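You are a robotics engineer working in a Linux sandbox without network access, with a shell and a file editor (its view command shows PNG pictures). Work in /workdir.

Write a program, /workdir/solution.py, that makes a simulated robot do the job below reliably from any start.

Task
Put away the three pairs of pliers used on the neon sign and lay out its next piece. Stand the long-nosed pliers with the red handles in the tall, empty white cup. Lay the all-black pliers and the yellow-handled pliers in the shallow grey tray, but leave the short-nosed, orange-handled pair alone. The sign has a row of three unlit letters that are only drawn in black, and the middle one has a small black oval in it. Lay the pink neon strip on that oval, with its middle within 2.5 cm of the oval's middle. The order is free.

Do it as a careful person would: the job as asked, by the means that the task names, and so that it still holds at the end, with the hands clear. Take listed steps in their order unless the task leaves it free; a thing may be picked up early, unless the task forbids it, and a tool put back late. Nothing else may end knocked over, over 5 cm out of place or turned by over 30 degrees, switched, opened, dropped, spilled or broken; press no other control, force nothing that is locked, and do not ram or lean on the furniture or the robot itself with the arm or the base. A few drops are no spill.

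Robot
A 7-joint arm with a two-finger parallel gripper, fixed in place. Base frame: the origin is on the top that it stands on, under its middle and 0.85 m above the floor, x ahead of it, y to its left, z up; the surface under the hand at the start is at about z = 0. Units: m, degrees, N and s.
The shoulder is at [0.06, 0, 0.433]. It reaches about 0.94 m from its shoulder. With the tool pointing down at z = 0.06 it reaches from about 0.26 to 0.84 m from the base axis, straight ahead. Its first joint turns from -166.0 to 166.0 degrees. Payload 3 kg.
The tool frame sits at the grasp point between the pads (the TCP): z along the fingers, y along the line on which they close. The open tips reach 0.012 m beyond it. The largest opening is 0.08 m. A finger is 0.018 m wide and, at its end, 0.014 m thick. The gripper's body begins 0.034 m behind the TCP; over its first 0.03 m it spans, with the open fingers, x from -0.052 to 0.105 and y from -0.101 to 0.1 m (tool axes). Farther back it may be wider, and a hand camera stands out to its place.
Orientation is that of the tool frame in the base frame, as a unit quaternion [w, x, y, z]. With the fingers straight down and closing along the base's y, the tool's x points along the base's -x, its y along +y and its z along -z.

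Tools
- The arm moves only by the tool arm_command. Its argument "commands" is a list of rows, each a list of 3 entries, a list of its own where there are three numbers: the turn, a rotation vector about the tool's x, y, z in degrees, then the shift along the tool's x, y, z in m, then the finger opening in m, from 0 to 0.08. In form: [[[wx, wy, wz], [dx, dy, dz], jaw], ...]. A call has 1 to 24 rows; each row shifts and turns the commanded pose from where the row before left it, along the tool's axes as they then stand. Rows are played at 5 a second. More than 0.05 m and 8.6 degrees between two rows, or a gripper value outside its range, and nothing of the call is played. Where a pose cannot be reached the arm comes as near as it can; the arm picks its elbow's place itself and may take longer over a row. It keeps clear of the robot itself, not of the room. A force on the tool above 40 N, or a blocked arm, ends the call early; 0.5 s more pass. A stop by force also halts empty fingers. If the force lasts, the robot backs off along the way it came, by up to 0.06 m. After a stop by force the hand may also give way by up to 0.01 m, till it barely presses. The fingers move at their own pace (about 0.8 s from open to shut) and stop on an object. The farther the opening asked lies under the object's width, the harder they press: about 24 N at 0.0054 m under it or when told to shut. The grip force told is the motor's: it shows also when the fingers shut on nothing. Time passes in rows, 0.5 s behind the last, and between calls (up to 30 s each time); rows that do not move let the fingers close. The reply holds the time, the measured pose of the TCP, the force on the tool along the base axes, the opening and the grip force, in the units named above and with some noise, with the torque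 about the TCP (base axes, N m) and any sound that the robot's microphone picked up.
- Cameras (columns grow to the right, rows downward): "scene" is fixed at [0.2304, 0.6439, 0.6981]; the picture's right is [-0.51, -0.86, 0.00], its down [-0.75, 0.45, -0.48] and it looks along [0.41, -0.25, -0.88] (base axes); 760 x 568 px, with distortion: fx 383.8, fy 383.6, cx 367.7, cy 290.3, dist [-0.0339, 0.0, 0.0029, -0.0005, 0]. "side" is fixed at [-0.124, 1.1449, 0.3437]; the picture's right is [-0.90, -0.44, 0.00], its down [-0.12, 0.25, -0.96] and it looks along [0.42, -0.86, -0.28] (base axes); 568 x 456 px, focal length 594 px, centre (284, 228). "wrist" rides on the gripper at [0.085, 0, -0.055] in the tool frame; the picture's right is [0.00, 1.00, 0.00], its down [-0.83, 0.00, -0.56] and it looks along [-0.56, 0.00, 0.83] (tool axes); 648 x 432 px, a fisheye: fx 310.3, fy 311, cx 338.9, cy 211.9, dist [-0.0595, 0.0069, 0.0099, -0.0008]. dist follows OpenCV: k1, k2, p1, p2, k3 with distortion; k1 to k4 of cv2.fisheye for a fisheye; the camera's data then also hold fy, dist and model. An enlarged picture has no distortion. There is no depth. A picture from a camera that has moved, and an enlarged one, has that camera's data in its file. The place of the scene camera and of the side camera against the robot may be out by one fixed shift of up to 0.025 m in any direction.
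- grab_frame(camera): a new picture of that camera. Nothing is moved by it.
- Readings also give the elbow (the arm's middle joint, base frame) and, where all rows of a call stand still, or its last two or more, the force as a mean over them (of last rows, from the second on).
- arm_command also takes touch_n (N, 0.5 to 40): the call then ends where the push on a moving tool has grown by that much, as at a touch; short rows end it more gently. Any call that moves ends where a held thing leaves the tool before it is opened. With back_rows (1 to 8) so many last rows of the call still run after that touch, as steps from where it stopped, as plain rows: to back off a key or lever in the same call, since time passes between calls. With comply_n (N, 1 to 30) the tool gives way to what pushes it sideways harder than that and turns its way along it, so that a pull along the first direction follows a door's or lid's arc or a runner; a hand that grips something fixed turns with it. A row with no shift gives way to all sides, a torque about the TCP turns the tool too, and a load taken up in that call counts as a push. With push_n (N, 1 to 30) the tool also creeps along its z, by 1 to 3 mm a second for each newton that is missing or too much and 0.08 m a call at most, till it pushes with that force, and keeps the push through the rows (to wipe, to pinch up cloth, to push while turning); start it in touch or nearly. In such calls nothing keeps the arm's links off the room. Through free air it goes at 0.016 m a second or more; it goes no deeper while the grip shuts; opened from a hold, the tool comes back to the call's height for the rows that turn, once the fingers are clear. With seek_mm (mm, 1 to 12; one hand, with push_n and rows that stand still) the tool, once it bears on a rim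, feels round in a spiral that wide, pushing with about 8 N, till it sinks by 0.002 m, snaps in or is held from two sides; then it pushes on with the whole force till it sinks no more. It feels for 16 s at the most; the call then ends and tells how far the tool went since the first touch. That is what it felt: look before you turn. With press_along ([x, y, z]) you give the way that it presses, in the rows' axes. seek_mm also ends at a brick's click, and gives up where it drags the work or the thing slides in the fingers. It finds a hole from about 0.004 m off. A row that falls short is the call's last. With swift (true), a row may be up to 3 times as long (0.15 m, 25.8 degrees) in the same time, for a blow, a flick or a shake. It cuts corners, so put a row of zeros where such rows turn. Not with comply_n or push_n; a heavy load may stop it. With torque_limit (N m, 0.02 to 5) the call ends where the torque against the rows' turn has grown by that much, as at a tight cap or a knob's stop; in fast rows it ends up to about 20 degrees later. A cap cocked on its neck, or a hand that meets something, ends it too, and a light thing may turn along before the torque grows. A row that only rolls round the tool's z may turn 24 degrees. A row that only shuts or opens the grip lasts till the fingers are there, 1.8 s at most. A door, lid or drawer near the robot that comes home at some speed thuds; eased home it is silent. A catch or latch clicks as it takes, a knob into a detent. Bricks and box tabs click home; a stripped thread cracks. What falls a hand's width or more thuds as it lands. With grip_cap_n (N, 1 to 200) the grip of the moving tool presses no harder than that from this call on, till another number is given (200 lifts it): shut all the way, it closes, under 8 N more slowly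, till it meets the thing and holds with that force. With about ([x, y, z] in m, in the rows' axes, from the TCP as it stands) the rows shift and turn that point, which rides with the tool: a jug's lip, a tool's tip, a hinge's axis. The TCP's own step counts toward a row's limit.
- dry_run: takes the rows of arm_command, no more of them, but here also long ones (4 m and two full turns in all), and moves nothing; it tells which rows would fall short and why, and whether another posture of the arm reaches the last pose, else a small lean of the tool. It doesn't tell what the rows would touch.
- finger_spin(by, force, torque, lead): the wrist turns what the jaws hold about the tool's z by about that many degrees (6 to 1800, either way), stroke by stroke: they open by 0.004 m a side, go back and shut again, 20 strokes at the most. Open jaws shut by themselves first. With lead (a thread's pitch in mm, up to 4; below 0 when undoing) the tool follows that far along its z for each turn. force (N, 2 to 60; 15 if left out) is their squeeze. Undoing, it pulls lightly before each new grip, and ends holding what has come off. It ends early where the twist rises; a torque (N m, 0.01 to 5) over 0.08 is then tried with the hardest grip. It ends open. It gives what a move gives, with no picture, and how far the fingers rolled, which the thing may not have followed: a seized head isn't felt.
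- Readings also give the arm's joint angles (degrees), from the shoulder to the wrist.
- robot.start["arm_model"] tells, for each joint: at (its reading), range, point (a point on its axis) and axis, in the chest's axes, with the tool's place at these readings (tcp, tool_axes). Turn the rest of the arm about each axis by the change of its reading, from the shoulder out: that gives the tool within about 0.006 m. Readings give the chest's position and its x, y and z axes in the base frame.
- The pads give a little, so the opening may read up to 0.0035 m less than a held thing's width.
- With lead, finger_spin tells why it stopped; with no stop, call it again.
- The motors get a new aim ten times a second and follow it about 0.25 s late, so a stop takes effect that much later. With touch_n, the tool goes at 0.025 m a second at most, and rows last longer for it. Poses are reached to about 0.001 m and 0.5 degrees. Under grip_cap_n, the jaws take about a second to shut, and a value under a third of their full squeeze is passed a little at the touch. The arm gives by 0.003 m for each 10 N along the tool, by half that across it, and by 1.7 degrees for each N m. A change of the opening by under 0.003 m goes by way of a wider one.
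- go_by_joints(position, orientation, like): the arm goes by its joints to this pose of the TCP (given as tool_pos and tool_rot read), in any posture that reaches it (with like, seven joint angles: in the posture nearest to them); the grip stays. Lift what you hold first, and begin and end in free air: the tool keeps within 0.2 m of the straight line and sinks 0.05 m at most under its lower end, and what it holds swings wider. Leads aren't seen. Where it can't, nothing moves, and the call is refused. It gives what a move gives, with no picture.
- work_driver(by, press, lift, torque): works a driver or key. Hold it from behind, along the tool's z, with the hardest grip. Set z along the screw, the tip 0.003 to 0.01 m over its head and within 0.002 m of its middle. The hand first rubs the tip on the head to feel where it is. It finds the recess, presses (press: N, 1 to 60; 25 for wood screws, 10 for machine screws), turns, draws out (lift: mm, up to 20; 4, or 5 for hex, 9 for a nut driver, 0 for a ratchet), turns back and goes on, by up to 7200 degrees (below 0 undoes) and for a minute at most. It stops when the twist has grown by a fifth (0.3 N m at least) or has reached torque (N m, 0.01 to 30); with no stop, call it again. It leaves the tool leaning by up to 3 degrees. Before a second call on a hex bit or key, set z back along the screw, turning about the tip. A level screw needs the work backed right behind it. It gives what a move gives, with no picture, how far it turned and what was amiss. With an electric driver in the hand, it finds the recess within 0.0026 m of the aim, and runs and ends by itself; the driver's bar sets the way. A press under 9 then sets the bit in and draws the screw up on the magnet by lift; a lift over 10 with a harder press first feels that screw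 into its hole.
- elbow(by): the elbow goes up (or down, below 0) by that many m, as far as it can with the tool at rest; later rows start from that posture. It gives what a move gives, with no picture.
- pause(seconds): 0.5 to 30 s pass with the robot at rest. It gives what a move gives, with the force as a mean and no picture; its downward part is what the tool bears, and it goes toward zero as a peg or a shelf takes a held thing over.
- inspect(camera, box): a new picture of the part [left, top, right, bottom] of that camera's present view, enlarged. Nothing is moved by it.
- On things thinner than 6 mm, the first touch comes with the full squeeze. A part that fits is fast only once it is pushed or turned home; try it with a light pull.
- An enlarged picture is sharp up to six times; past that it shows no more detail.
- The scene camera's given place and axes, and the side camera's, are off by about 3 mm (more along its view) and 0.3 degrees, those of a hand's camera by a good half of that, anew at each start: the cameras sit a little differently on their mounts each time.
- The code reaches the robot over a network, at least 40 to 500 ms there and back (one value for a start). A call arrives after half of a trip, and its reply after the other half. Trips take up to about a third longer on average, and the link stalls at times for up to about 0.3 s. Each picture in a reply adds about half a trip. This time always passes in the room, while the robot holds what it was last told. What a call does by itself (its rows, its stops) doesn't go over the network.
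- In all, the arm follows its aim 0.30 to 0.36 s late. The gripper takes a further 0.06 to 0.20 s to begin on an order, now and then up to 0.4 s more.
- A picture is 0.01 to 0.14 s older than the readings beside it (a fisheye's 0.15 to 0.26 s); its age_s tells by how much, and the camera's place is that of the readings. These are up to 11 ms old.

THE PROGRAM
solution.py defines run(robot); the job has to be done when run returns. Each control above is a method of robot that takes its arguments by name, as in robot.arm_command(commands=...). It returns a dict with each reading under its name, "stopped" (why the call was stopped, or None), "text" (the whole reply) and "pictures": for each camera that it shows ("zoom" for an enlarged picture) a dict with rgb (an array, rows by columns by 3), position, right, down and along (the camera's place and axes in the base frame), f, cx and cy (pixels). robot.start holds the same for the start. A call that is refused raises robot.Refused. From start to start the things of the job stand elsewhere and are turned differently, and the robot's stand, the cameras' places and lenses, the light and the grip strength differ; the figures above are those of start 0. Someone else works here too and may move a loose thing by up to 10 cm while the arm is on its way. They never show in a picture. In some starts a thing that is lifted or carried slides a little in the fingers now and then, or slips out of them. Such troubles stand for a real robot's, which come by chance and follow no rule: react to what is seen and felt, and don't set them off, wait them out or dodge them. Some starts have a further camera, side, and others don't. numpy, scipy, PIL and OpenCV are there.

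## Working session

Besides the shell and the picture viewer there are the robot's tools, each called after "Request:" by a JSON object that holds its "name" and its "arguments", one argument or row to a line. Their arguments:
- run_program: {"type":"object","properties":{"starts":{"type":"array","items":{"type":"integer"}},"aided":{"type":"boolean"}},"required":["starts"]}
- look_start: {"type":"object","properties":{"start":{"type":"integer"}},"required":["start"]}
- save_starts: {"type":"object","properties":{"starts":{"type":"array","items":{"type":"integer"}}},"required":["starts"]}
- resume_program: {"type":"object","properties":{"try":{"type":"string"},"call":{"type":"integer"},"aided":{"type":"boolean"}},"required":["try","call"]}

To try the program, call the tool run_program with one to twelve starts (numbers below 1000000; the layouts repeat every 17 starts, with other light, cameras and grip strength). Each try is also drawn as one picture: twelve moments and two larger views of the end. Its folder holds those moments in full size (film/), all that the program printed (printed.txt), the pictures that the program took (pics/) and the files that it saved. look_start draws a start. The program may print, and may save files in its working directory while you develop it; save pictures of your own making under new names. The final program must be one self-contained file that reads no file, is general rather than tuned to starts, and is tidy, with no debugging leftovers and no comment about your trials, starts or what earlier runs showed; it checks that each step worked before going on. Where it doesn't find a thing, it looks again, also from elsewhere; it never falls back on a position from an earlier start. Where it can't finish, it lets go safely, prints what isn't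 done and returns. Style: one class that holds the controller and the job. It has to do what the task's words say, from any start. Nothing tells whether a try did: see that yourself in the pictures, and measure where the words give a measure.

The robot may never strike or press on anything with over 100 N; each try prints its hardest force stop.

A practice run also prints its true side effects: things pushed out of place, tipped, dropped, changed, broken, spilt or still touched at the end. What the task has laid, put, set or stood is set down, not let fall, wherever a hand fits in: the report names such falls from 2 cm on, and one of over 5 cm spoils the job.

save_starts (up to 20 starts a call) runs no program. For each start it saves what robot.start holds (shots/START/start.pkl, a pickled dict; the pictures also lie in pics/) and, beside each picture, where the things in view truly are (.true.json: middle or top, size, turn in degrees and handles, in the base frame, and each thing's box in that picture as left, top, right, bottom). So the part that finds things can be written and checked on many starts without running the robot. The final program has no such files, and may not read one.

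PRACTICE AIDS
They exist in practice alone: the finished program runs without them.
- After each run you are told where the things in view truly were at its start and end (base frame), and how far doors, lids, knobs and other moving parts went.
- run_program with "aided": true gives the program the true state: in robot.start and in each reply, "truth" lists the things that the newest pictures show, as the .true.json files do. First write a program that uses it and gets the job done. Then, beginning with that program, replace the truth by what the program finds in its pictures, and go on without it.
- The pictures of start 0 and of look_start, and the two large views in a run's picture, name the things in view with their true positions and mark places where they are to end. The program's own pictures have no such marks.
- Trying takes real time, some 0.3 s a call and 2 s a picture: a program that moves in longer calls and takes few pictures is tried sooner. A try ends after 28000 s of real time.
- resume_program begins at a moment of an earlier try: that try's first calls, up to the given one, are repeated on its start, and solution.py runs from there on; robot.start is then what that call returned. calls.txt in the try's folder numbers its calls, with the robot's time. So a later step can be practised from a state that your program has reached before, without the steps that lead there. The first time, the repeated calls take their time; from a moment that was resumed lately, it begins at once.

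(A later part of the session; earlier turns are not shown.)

View /workdir/dev/m_scene0.png

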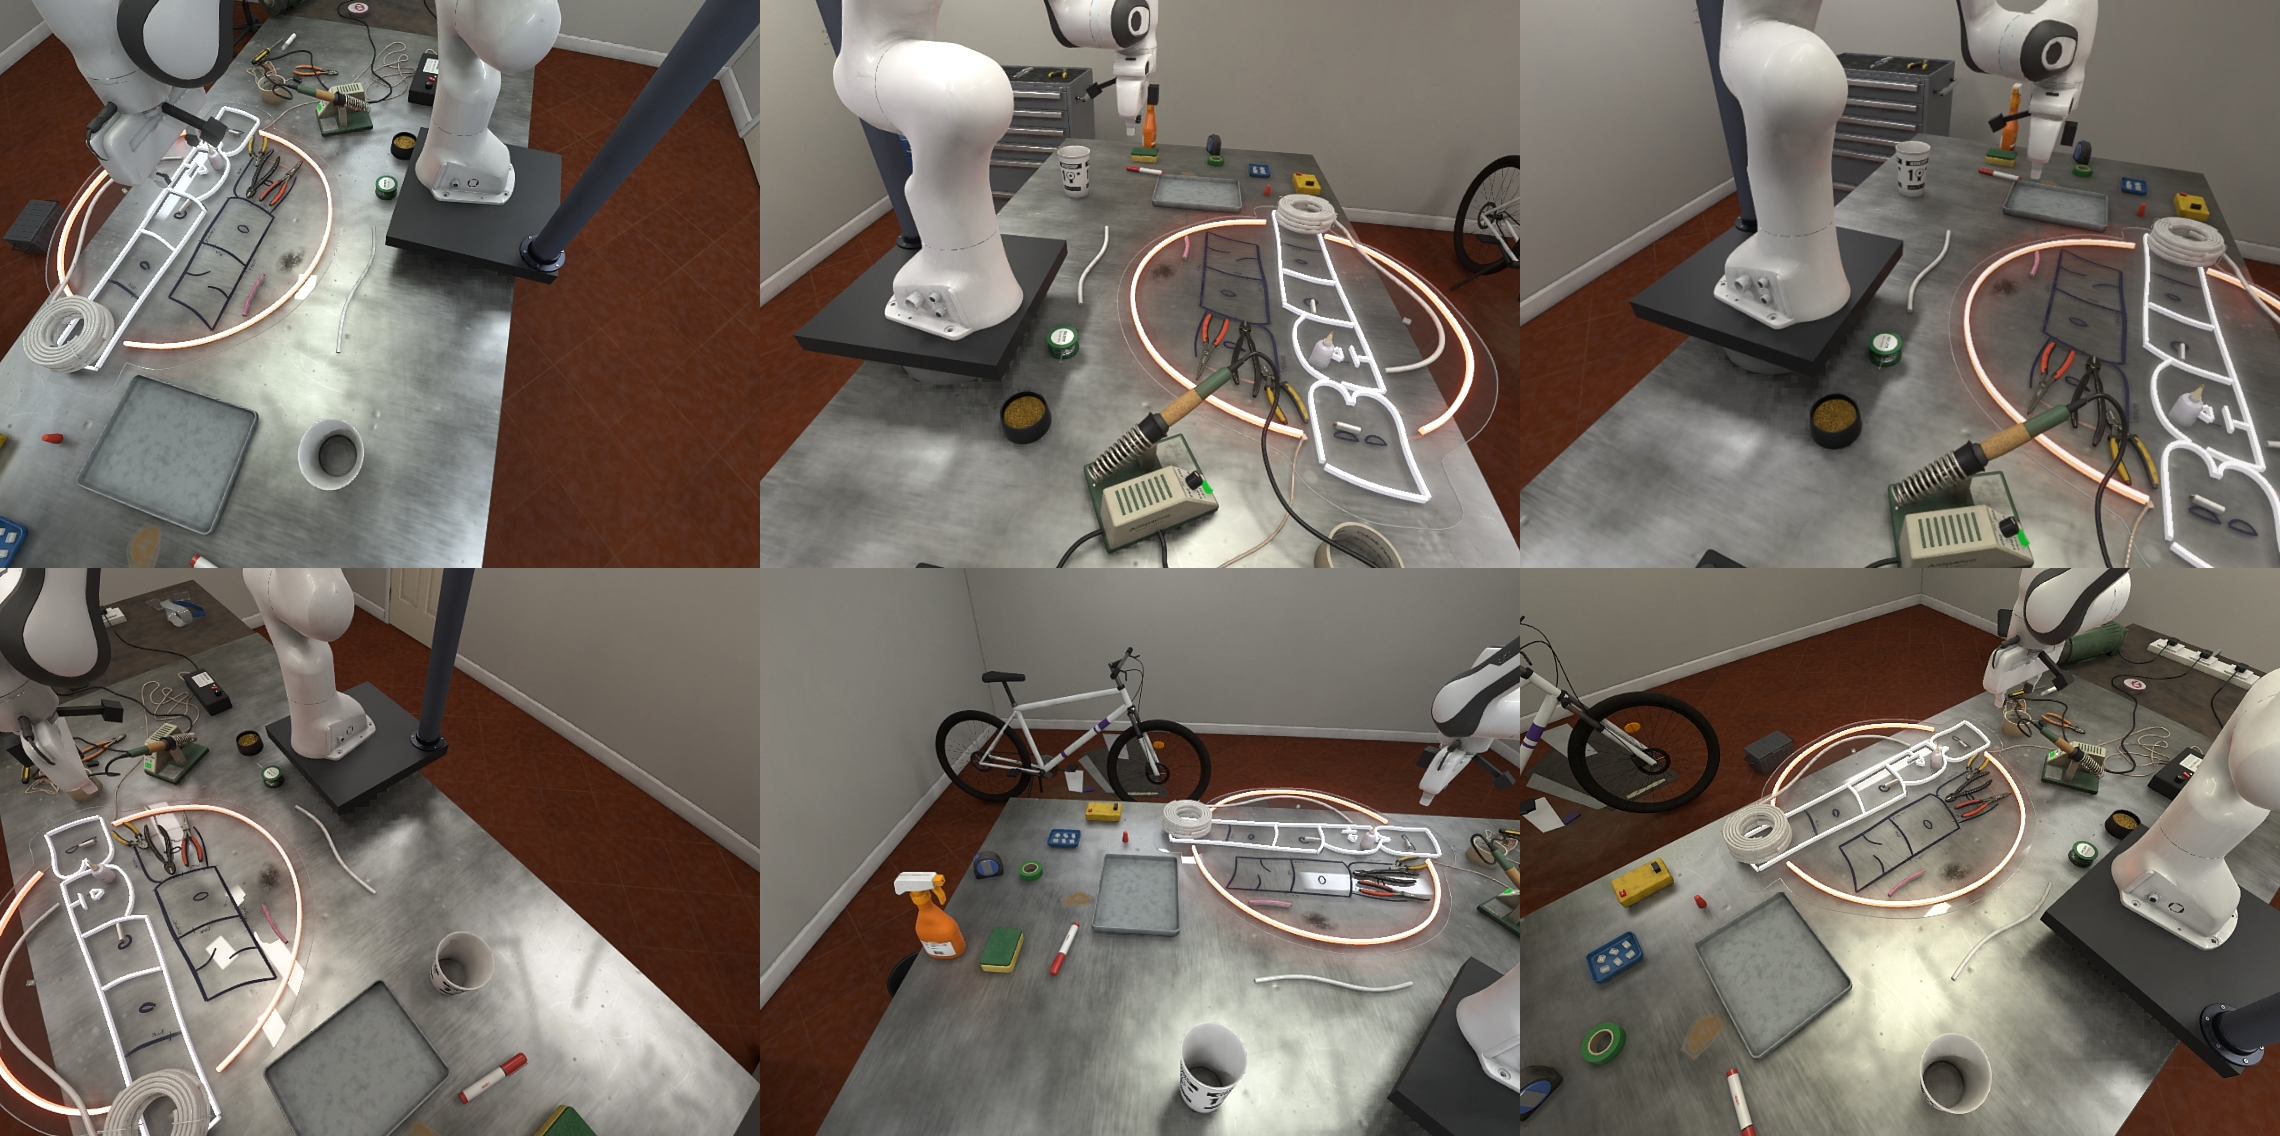

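View /workdir/dev/m_scene1.png

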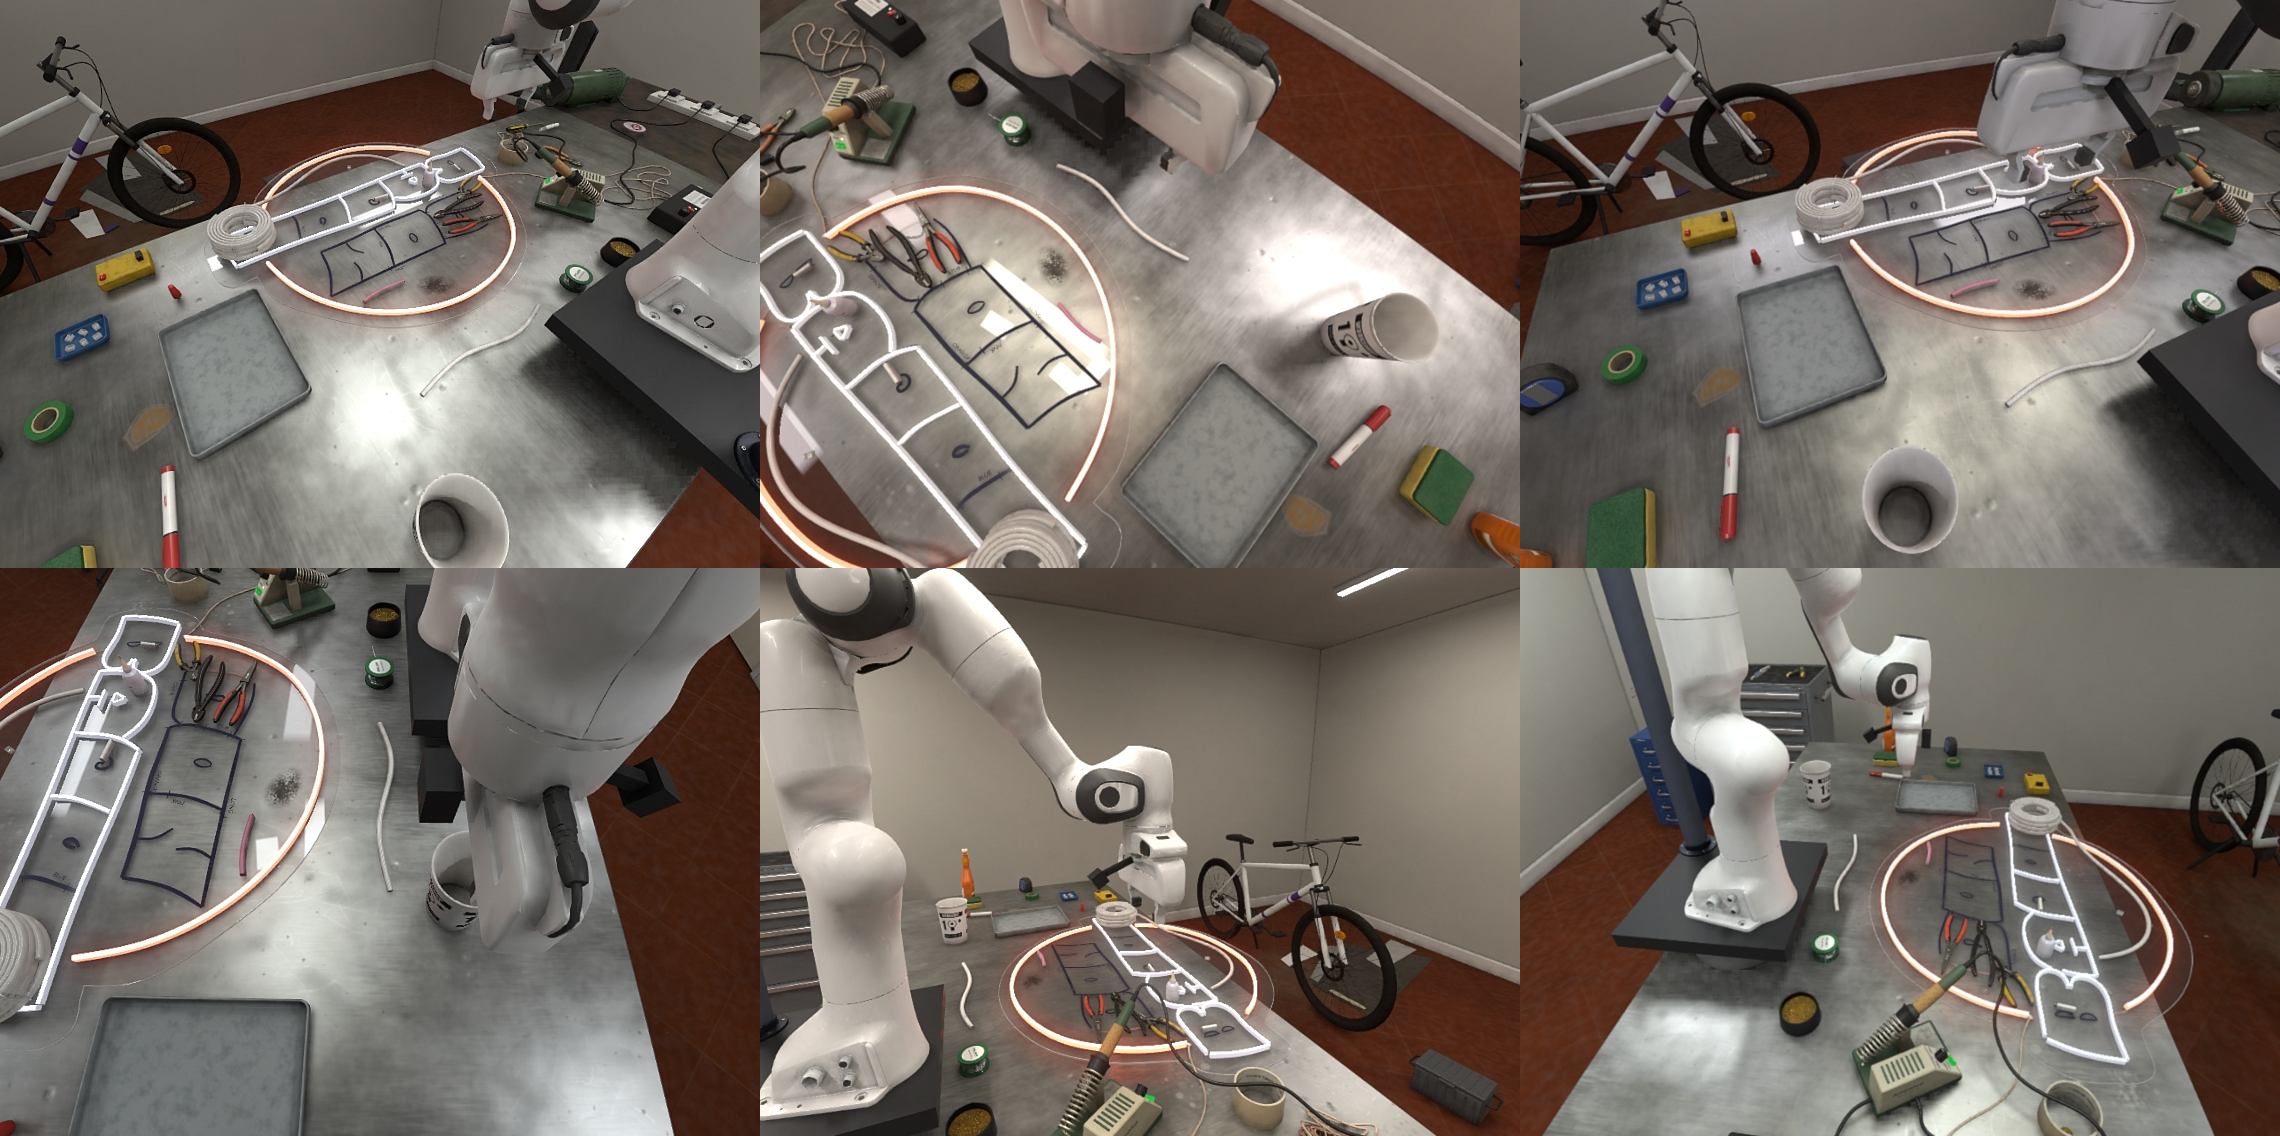

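View /workdir/dev/m_wrist0.png

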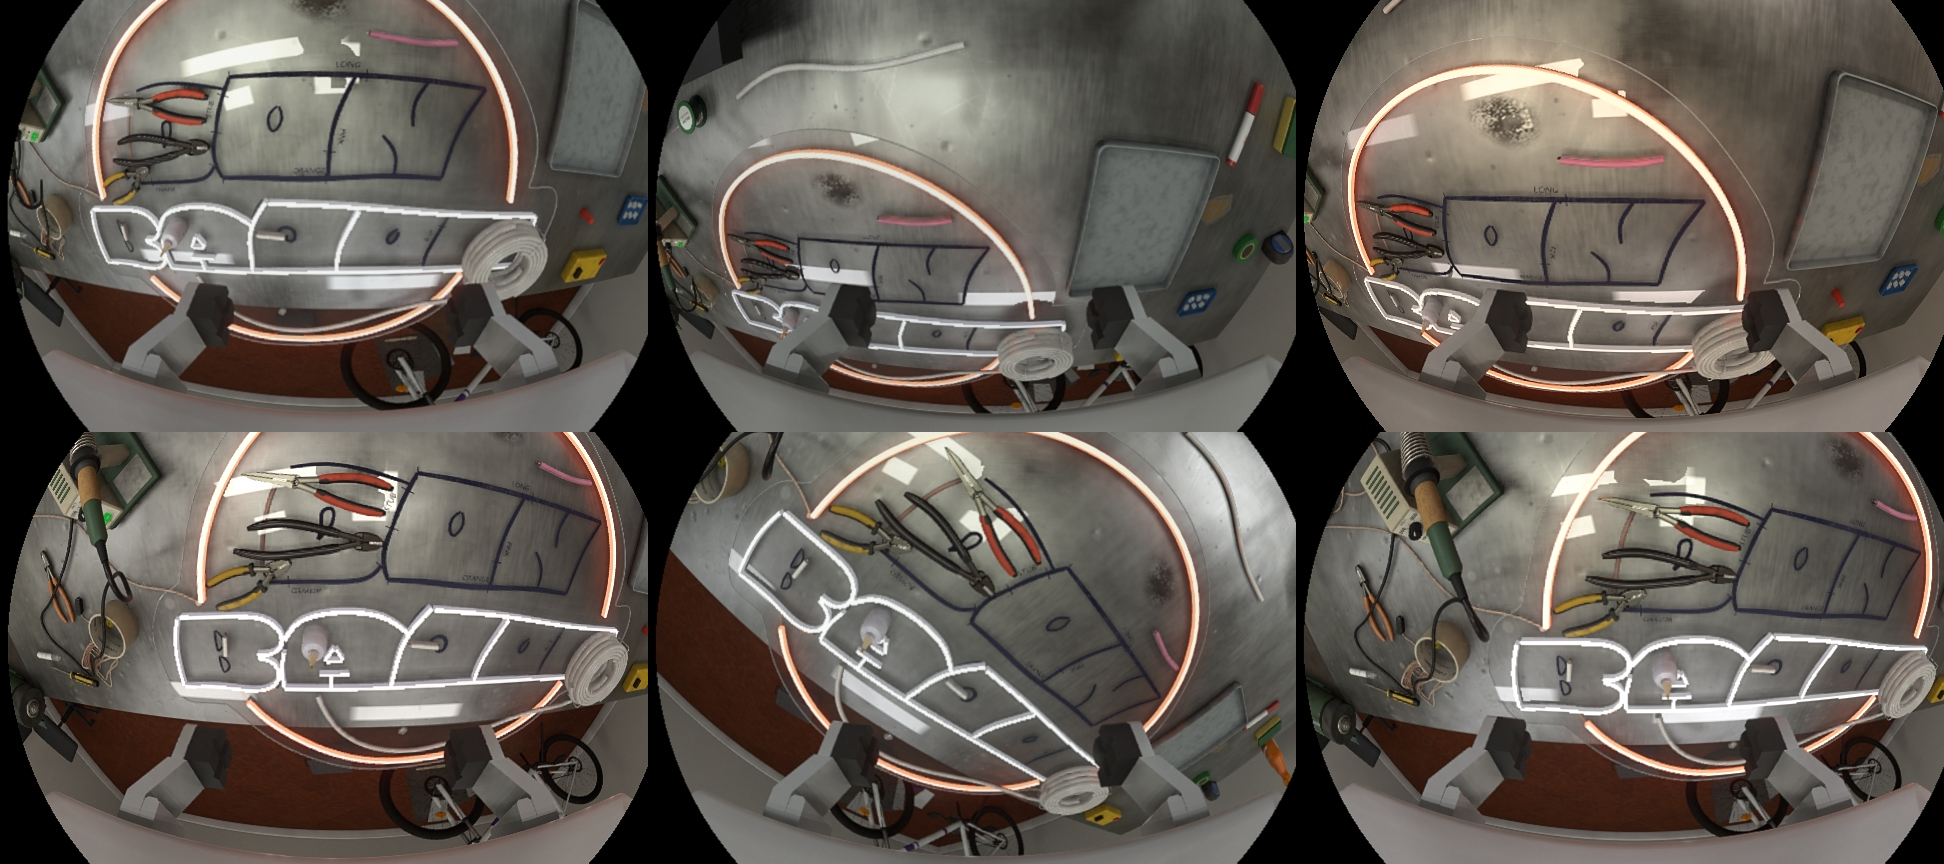

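```bash
cd /workdir; cat > dev/base.py <<'E'
import numpy as np, pickle, time
from scipy.spatial.transform import Rotation as Rot
def R_of(r):
    w,x,y,z=r['tool_rot']; return Rot.from_quat([x,y,z,w]).as_matrix()
def down(yaw,pitch=0):
    return Rot.from_euler('z',yaw,degrees=True).as_matrix()@np.diag([-1.,1,-1])@Rot.from_euler('y',pitch,degrees=True).as_matrix()
class Arm:
    def __init__(s,robot):
        s.r=robot; s.last=robot.start; s.jaw=0.08
    def move(s,p,R,step=0.045,ang=8.0,**kw):
        p0=np.array(s.last['tool_pos']);R0=R_of(s.last)
        rv=Rot.from_matrix(R0.T@R).as_rotvec()
        n=int(max(1,np.ceil(np.linalg.norm(p-p0)/step),np.ceil(np.degrees(np.linalg.norm(rv))/ang)))
        rows=[]
        for i in range(n):
            Ri=R0@Rot.from_rotvec(rv*i/n).as_matrix()
            rows.append([np.degrees(rv/n).tolist(),(Ri.T@(p-p0)/n).tolist(),s.jaw])
        for i in range(0,n,24):
            s.last=s.r.arm_command(commands=rows[i:i+24],**kw)
        print('move',np.round(p,4),'->',s.last['tool_pos'],s.last['tool_rot'],s.last['stopped'],s.last['joint angles'],list(s.last.get('pictures',{})))
        return s.last
E
cat dev/base.py > solution.py; cat >> solution.py <<'E'
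def run(robot):
    a=Arm(robot)
    print([k for k in dir(robot) if not k.startswith('__')])
    out=[]
    t=time.time()
    r=a.move(np.array([0.50,0.0,0.25]),down(0,34.3)); print(r['text']); print(r.keys()); print(time.time()-t)
    out.append(r)
    r=robot.grab_frame(camera='wrist'); print(r['text']); out.append(r);print(time.time()-t)
    r=robot.inspect(camera='wrist',box=[200,100,480,330]); print(r['text']); out.append(r);print(time.time()-t)
    print({k:(v if k!='rgb' else v.shape) for k,v in r['pictures']['zoom'].items()})
    r=robot.inspect(camera='wrist',box=[0,0,648,432]); print(r['text']); out.append(r)
    print({k:(v if k!='rgb' else v.shape) for k,v in r['pictures']['zoom'].items()})
    r=robot.inspect(camera='scene',box=[400,400,560,560]); print(r['text']); out.append(r)
    r=robot.inspect(camera='side',box=[220,200,400,360]); print(r['text']); out.append(r)
    r=robot.inspect(camera='side',box=[130,0,300,130]); print(r['text']); out.append(r)
    r=robot.dry_run(commands=[[[0,0,0],[0,0.5,0],0.08],[[0,0,0],[-0.6,0.0,0],0.08]]); print(r)
    r=robot.pause(seconds=1); print(r['text'])
    pickle.dump(out,open('explore.pkl','wb'))
E
```

```text
(no output)
```

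Request:
{"name": "run_program", "arguments": {
  "starts": [0],
  "aided": true
}}

```text
start 0: the program ran to its end; ended at 4 s after 9 calls; force stops 0; side effects: none; picture: runs/002_start0/film.png
truly, at the start (base frame, m): long nose pliers middle [0.45, 0.006, 0.009], turned -104.0 degrees; white pen cup top [0.163, 0.507, 0.004], turned 41.0 degrees; black side pliers middle [0.528, -0.007, 0.009], turned 87.0 degrees; tray for cut strokes top [0.412, 0.65, 0.003], turned 90.0 degrees; yellow and black pliers middle [0.578, -0.079, 0.009], turned 113.0 degrees; pink neon piece middle [0.397, 0.328, 0.01], turned 90.0 degrees; upper letter outline top [0.485, 0.193, 0.004], turned 90.0 degrees; glue bottle middle [0.65, 0.0, 0.044], turned 110.0 degrees; moving handle of the long nose pliers middle [0.471, 0.022, 0.009], turned to 0.0 degrees (shut 0.0, open 32.0); longer bendable neon piece middle [0.666, 0.132, 0.01], turned 84.0 degrees; moving handle of the black side pliers middle [0.51, -0.006, 0.009], turned to 0.0 degrees (shut 0.0, open 32.0); segment middle [0.667, 0.145, 0.01], turned to 0.0 degrees (shut -60.0, open 60.0); neon sign middle [0.622, 0.176, 0.008], turned 90.0 degrees; segment middle [0.668, 0.155, 0.01], turned to 0.0 degrees (shut -60.0, open 60.0); segment middle [0.669, 0.165, 0.01], turned to 0.0 degrees (shut -60.0, open 60.0); moving handle of the yellow and black pliers middle [0.563, -0.092, 0.009], turned to -0.0 degrees (shut 0.0, open 32.0)
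truly, at the end (base frame, m): long nose pliers middle [0.45, 0.006, 0.009], turned -104.0 degrees; white pen cup top [0.163, 0.507, 0.004], turned 41.0 degrees; black side pliers middle [0.528, -0.007, 0.009], turned 87.0 degrees; tray for cut strokes top [0.412, 0.65, 0.003], turned 90.0 degrees; yellow and black pliers middle [0.578, -0.079, 0.009], turned 113.0 degrees; pink neon piece middle [0.397, 0.328, 0.01], turned 90.0 degrees; upper letter outline top [0.485, 0.193, 0.004], turned 90.0 degrees; moving handle of the black side pliers middle [0.51, -0.006, 0.009], turned to 0.0 degrees (shut 0.0, open 32.0); moving handle of the long nose pliers middle [0.471, 0.022, 0.009], turned to 0.0 degrees (shut 0.0, open 32.0); soldering iron middle [0.398, -0.223, 0.107], turned -54.0 degrees; moving handle of the yellow and black pliers middle [0.563, -0.092, 0.009], turned to -0.0 degrees (shut 0.0, open 32.0); glue bottle middle [0.65, 0.0, 0.044], turned 110.0 degrees; shorter bendable neon piece middle [0.654, -0.128, 0.01], turned -10.0 degrees; segment middle [0.664, -0.129, 0.01], turned to -0.0 degrees (shut -60.0, open 60.0); longer bendable neon piece middle [0.666, 0.132, 0.01], turned 84.0 degrees; segment middle [0.672, -0.131, 0.01], turned to -0.0 degrees (shut -60.0, open 60.0)
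truly, parts that move: moving handle of the long nose pliers turns from 0 (shut) to 32 (open) degrees: 0 at the start, 0 to 0 on the way, 0 at the end; moving handle of the black side pliers turns from 0 (shut) to 32 (open) degrees: 0 at the start, 0 to 0 on the way, 0 at the end; segment turns from -60 (shut) to 60 (open) degrees: 0 at the start, 0 to 0 on the way, 0 at the end; segment turns from -60 (shut) to 60 (open) degrees: 0 at the start, 0 to 0 on the way, 0 at the end; segment turns from -60 (shut) to 60 (open) degrees: 0 at the start, 0 to 0 on the way, 0 at the end; moving handle of the yellow and black pliers turns from 0 (shut) to 32 (open) degrees: -0 at the start, -0 to -0 on the way, -0 at the end; segment turns from -60 (shut) to 60 (open) degrees: -0 at the start, -0 to -0 on the way, -0 at the end; segment turns from -60 (shut) to 60 (open) degrees: -0 at the start, -0 to -0 on the way, -0 at the end
'tilt': 0, 'foot_top_z': [0.004, 0.014]}, {'name': 'tray for cut strokes', 'top': [0.412, 0.65, 0.003], 'size': [0.18, 0.24], 'yaw': 90.0}, {'name': 'yellow and black pliers', 'centre': [0.578, -0.079, 0.009], 'size': [0.122, 0.034, 0.01], 'yaw': 113.0, 'tilt': 0, 'foot_top_z': [0.004, 0.014]}, {'name': 'pink neon piece', 'centre': [0.397, 0.328, 0.01], 'size': [0.104, 0.013, 0.012], 'yaw': 90.0, 'tilt': 0, 'foot_top_z': [0.004, 0.016]}, {'name': 'upper letter outline', 'top': [0.485, 0.193, 0.004], 'size': [0.12, 0.12], 'yaw': 90.0}, {'name': 'moving handle of the black side pliers', 'centre': [0.51, -0.006, 0.009], 'moves': 'turns', 'axis': [0.0, 0.0, -1.0], 'pivot': [0.524, 0.055, 0.009], 'now': 0.0, 'shut_open': [0.0, 32.0]}, {'name': 'moving handle of the long nose pliers', 'centre': [0.471, 0.022, 0.009], 'moves': 'turns', 'axis': [0.0, 0.0, -1.0],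 'pivot': [0.453, -0.016, 0.009], 'now': 0.0, 'shut_open': [0.0, 32.0]}, {'name': 'soldering iron', 'centre': [0.398, -0.223, 0.107], 'size': [0.027, 0.027, 0.233], 'yaw': -54.0, 'tilt': 62, 'foot_top_z': [0.04, 0.173]}, {'name': 'moving handle of the yellow and black pliers', 'centre': [0.563, -0.092, 0.009], 'moves': 'turns', 'axis': [0.0, 0.0, -1.0], 'pivot': [0.56, -0.051, 0.009], 'now': -0.0, 'shut_open': [0.0, 32.0]}, {'name': 'glue bottle', 'centre': [0.65, 0.0, 0.044], 'size': [0.031, 0.031, 0.08], 'yaw': 110.0, 'tilt': 0, 'foot_top_z': [0.004, 0.084]}, {'name': 'shorter bendable neon piece', 'centre': [0.654, -0.128, 0.01], 'size': [0.012, 0.007, 0.012], 'yaw': -10.0, 'tilt': 0, 'foot_top_z': [0.004, 0.016]}, {'name': 'segment', 'centre': [0.664, -0.129, 0.01], 'moves': 'turns', 'axis': [0.0, 0.0, 1.0], 'pivot': [0.66, -0.129, 0.004], 'now': -0.0, 'shut_open': [-60.0, 60.0]}, {'name': 'longer bendable neon piece', 'centre': [0.666, 0.132, 0.01], 'size': [0.014, 0.007, 0.012], 'yaw': 84.0, 'tilt': 0, 'foot_top_z': [0.004, 0.016]}, {'name': 'segment', 'centre': [0.672, -0.131, 0.01], 'moves': 'turns', 'axis': [0.0, 0.0, 1.0], 'pivot': [0.668, -0.13, 0.004], 'now': -0.0, 'shut_open': [-60.0, 60.0]}], 'pictures': {}}
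time_s: 3.9
tool_pos: [0.4992, -0.0005, 0.2501]
tool_rot: [-0.295, 0.0, 0.956, -0.002]
force: [0.0, 0.2, 0.1]
mean force: [0.07, -0.11, -0.19]
torque: [0.03, 0.04, -0.02]
width: 0.0801
grip_force: 0.1
joint angles: [4.6, 17.2, -4.8, 122.6, 1.1, 74.5, -1.0]
elbow: [0.2307, 0.0079, 0.7131]
chest position: [0.0001, -0.0, 0.4331]
chest axes: [[1.0, 0.0, 0.0], [0.0, 1.0, 0.0], [0.0, 0.0, 1.0]]
```

```bash
cd /workdir; ls -R runs/002_start0 | head -60; cut -c1-700 runs/002_start0/printed.txt; cat runs/002_start0/calls.txt
```

```text
runs/002_start0:
calls.txt
explore.pkl
film
film.png
pics
printed.txt
solution.py

runs/002_start0/film:
00_0s.png
01_0s.png
02_0s.png
03_0s.png
04_0s.png
05_0s.png
06_4s.png
07_4s.png
08_4s.png
09_4s.png
10_4s.png
11_4s.png

runs/002_start0/pics:
000_scene.json
000_scene.png
000_side.json
000_side.png
000_wrist.json
000_wrist.png
002_wrist.json
002_wrist.png
003_zoom.json
003_zoom.png
004_zoom.json
004_zoom.png
005_zoom.json
005_zoom.png
006_zoom.json
006_zoom.png
007_zoom.json
007_zoom.png
['Refused', '_answer', '_n', 'start']
move [0.5  0.   0.25] -> [0.4993, -0.0002, 0.2504] [-0.293, 0.0, 0.956, -0.002] None [4.7, 17.1, -4.8, 122.7, 1.1, 74.4, -1.0] []
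time_s: 1.7
tool_pos: [0.4993, -0.0002, 0.2504]
tool_rot: [-0.293, 0.0, 0.956, -0.002]
force: [-0.3, 0.5, 0.0]
torque: [-0.03, 0.01, -0.02]
width: 0.0801
grip_force: 0.0
joint angles: [4.7, 17.1, -4.8, 122.7, 1.1, 74.4, -1.0]
elbow: [0.2319, 0.0048, 0.7111]
joints allow a turn about the tool's z of: [120.0, -210.0]
chest position: [0.0001, -0.0, 0.4331]
chest axes: [[1.0, -0.0001, 0.0], [0.0001, 1.0, 0.0], [0.0, 0.0, 1.0]]
dict_keys(['stopped', 'text', 'time_s', 'tool_pos', 'tool_rot', 'force', 'torque', 'width', 'grip_force', 'joint angles', 'elbow', "joints allow a turn about the tool's z of", 'chest position', 'chest axes', 'truth', 'pictures'])
2.030001640319824
taken
5.023162841796875
1.99 times; it has an f, cx and cy of its own
7.395450592041016
{'position': array([ 4.589e-01, -4.000e-04,  3.444e-01]), 'right': array([ 3.0e-04,  1.0e+00, -2.9e-03]), 'down': array([ 1.e+00, -3.e-04,  2.e-04]), 'along': array([ 2.0e-04, -2.9e-03, -1.0e+00]), 'f': 616.7, 'cx': 320.8, 'cy': 315.9, 'age_s': 0.222, 'rgb': (648, 648, 3)}
0.49 times; it has an f, cx and cy of its own
{'position': array([ 4.589e-01, -4.000e-04,  3.444e-01]), 'right': array([ 6.0e-04,  1.0e+00, -2.9e-03]), 'down': array([ 1.e+00, -6.e-04, -1.e-04]), 'along': array([-1.0e-04, -2.9e-03, -1.0e+00]), 'f': 151.1, 'cx': 323.8, 'cy': 323.8, 'age_s': 0.222, 'rgb': (648, 648, 3)}
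3.44 times; it has an f, cx and cy of its own
2.85 times; it has an f, cx and cy of its own
3.34 times; it has an f, cx and cy of its own
{'stopped': None, 'text': 'would fall short: row 2 (row 2: the arm is stretched; short by 0.52 m and 0.0 degrees; no clear posture reaches the last pose from here)', 'would fall short': 'row 2 (row 2: the arm is stretched; short by 0.52 m and 0.0 degrees; no clear posture reaches the last pose from here)', 'truth': [{'name': 'long nose pliers', 'centre': [0.45, 0.006, 0.009], 'size': [0.169, 0.032, 0.01], 'yaw': -104.0, 'tilt': 0, 'foot_top_z': [0.004, 0.014]}, {'name': 'white pen cup', 'top': [0.163, 0.507, 0.004], 'size': [0.04, 0.04], 'yaw': 41.0}, {'name': 'black side pliers', 'centre': [0.528, -0.007, 0.009], 'size': [0.178, 0.038, 0.01], 'yaw': 87.0, 'tilt': 0, 'foot_top_z': [0.004, 0.
time_s: 3.9
tool_pos: [0.4992, -0.0005, 0.2501]
tool_rot: [-0.295, 0.0, 0.956, -0.002]
force: [0.0, 0.2, 0.1]
mean force: [0.07, -0.11, -0.19]
torque: [0.03, 0.04, -0.02]
width: 0.0801
grip_force: 0.1
joint angles: [4.6, 17.2, -4.8, 122.6, 1.1, 74.5, -1.0]
elbow: [0.2307, 0.0079, 0.7131]
chest position: [0.0001, -0.0, 0.4331]
chest axes: [[1.0, 0.0, 0.0], [0.0, 1.0, 0.0], [0.0, 0.0, 1.0]]
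1 1.7 s arm_command
2 1.8 s grab_frame
3 1.9 s inspect
4 2.0 s inspect
5 2.1 s inspect
6 2.1 s inspect
7 2.2 s inspect
8 2.3 s dry_run
9 3.9 s pause
```

View /workdir/runs/002_start0/film.png

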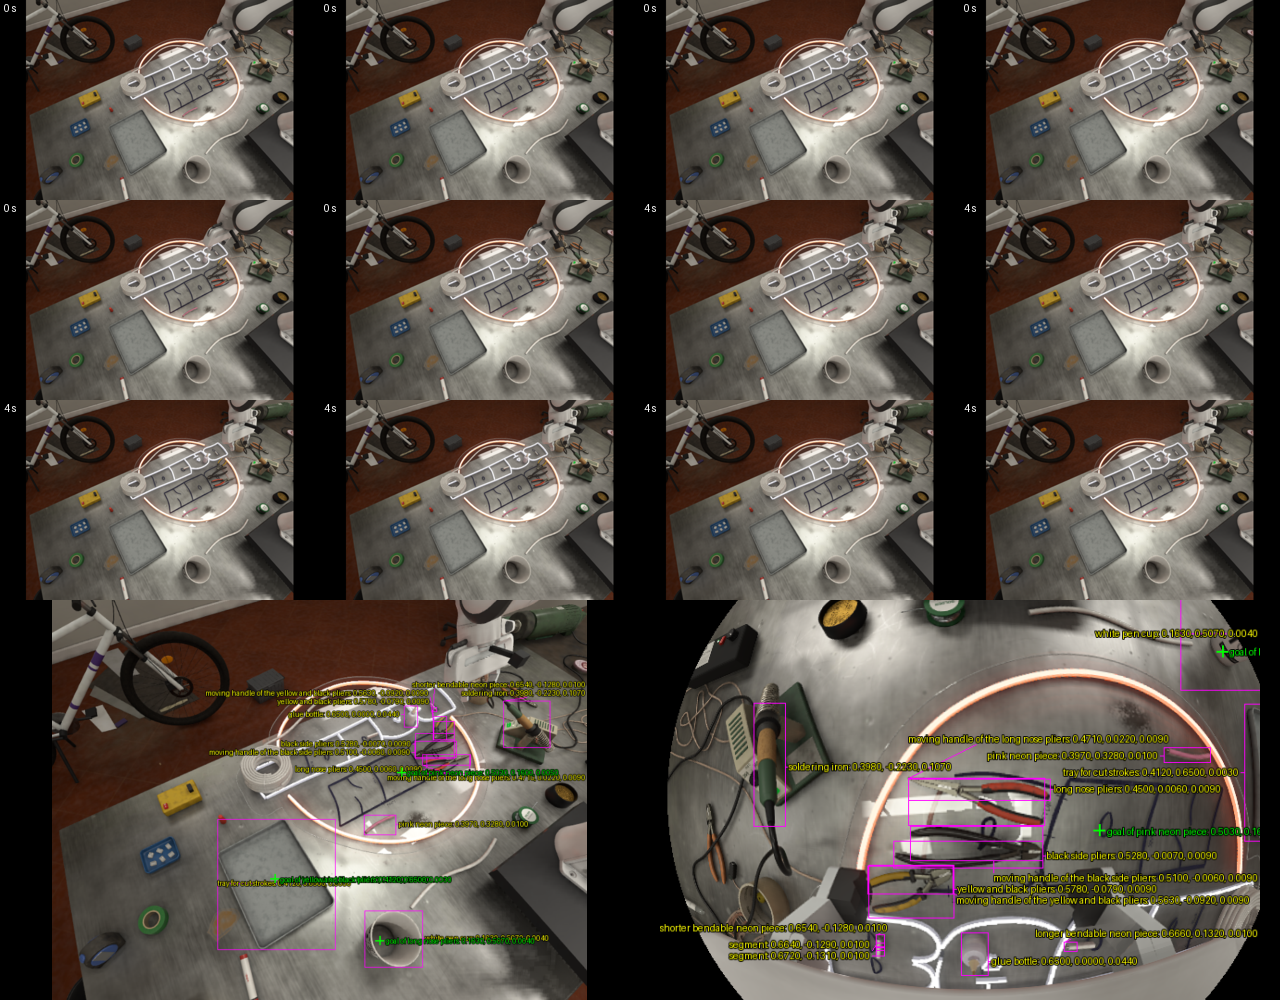

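```bash
cd /workdir; cat > dev/mont.py <<'E'
import sys
from PIL import Image
out=sys.argv[1]; cols=int(sys.argv[2]); sc=float(sys.argv[3])
ims=[Image.open(f).convert('RGB') for f in sys.argv[4:]]
ims=[i.resize((int(i.width*sc),int(i.height*sc)),Image.LANCZOS) for i in ims]
w=max(i.width for i in ims);h=max(i.height for i in ims)
M=Image.new('RGB',(w*cols,h*((len(ims)+cols-1)//cols)))
for j,i in enumerate(ims): M.paste(i,((j%cols)*w,(j//cols)*h))
M.save(out)
E
cd runs/002_start0/pics; python3 /workdir/dev/mont.py /workdir/dev/a.png 3 1 002_wrist.png 003_zoom.png 004_zoom.png 005_zoom.png 006_zoom.png 007_zoom.png; cat 00[5-7]_zoom.json
```

```text
{"position": [0.2304, 0.6439, 0.6981], "right": [-0.5111, -0.8595, 0.0], "down": [-0.7535, 0.4481, -0.4812], "along": [0.4136, -0.2459, -0.8766], "f": 1318.4, "cx": -14.0, "cy": -377.3, "age_s": 0.1}{"position": [-0.124, 1.1449, 0.3437], "right": [-0.897, -0.4421, 0.0], "down": [-0.1241, 0.2518, -0.9598], "along": [0.4243, -0.8609, -0.2807], "f": 1692.9, "cx": 209.9, "cy": 79.8, "age_s": 0.119}{"position": [-0.124, 1.1449, 0.3437], "right": [-0.897, -0.4421, 0.0], "down": [-0.1241, 0.2518, -0.9598], "along": [0.4243, -0.8609, -0.2807], "f": 1984.6, "cx": 514.5, "cy": 761.8, "age_s": 0.085}
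```

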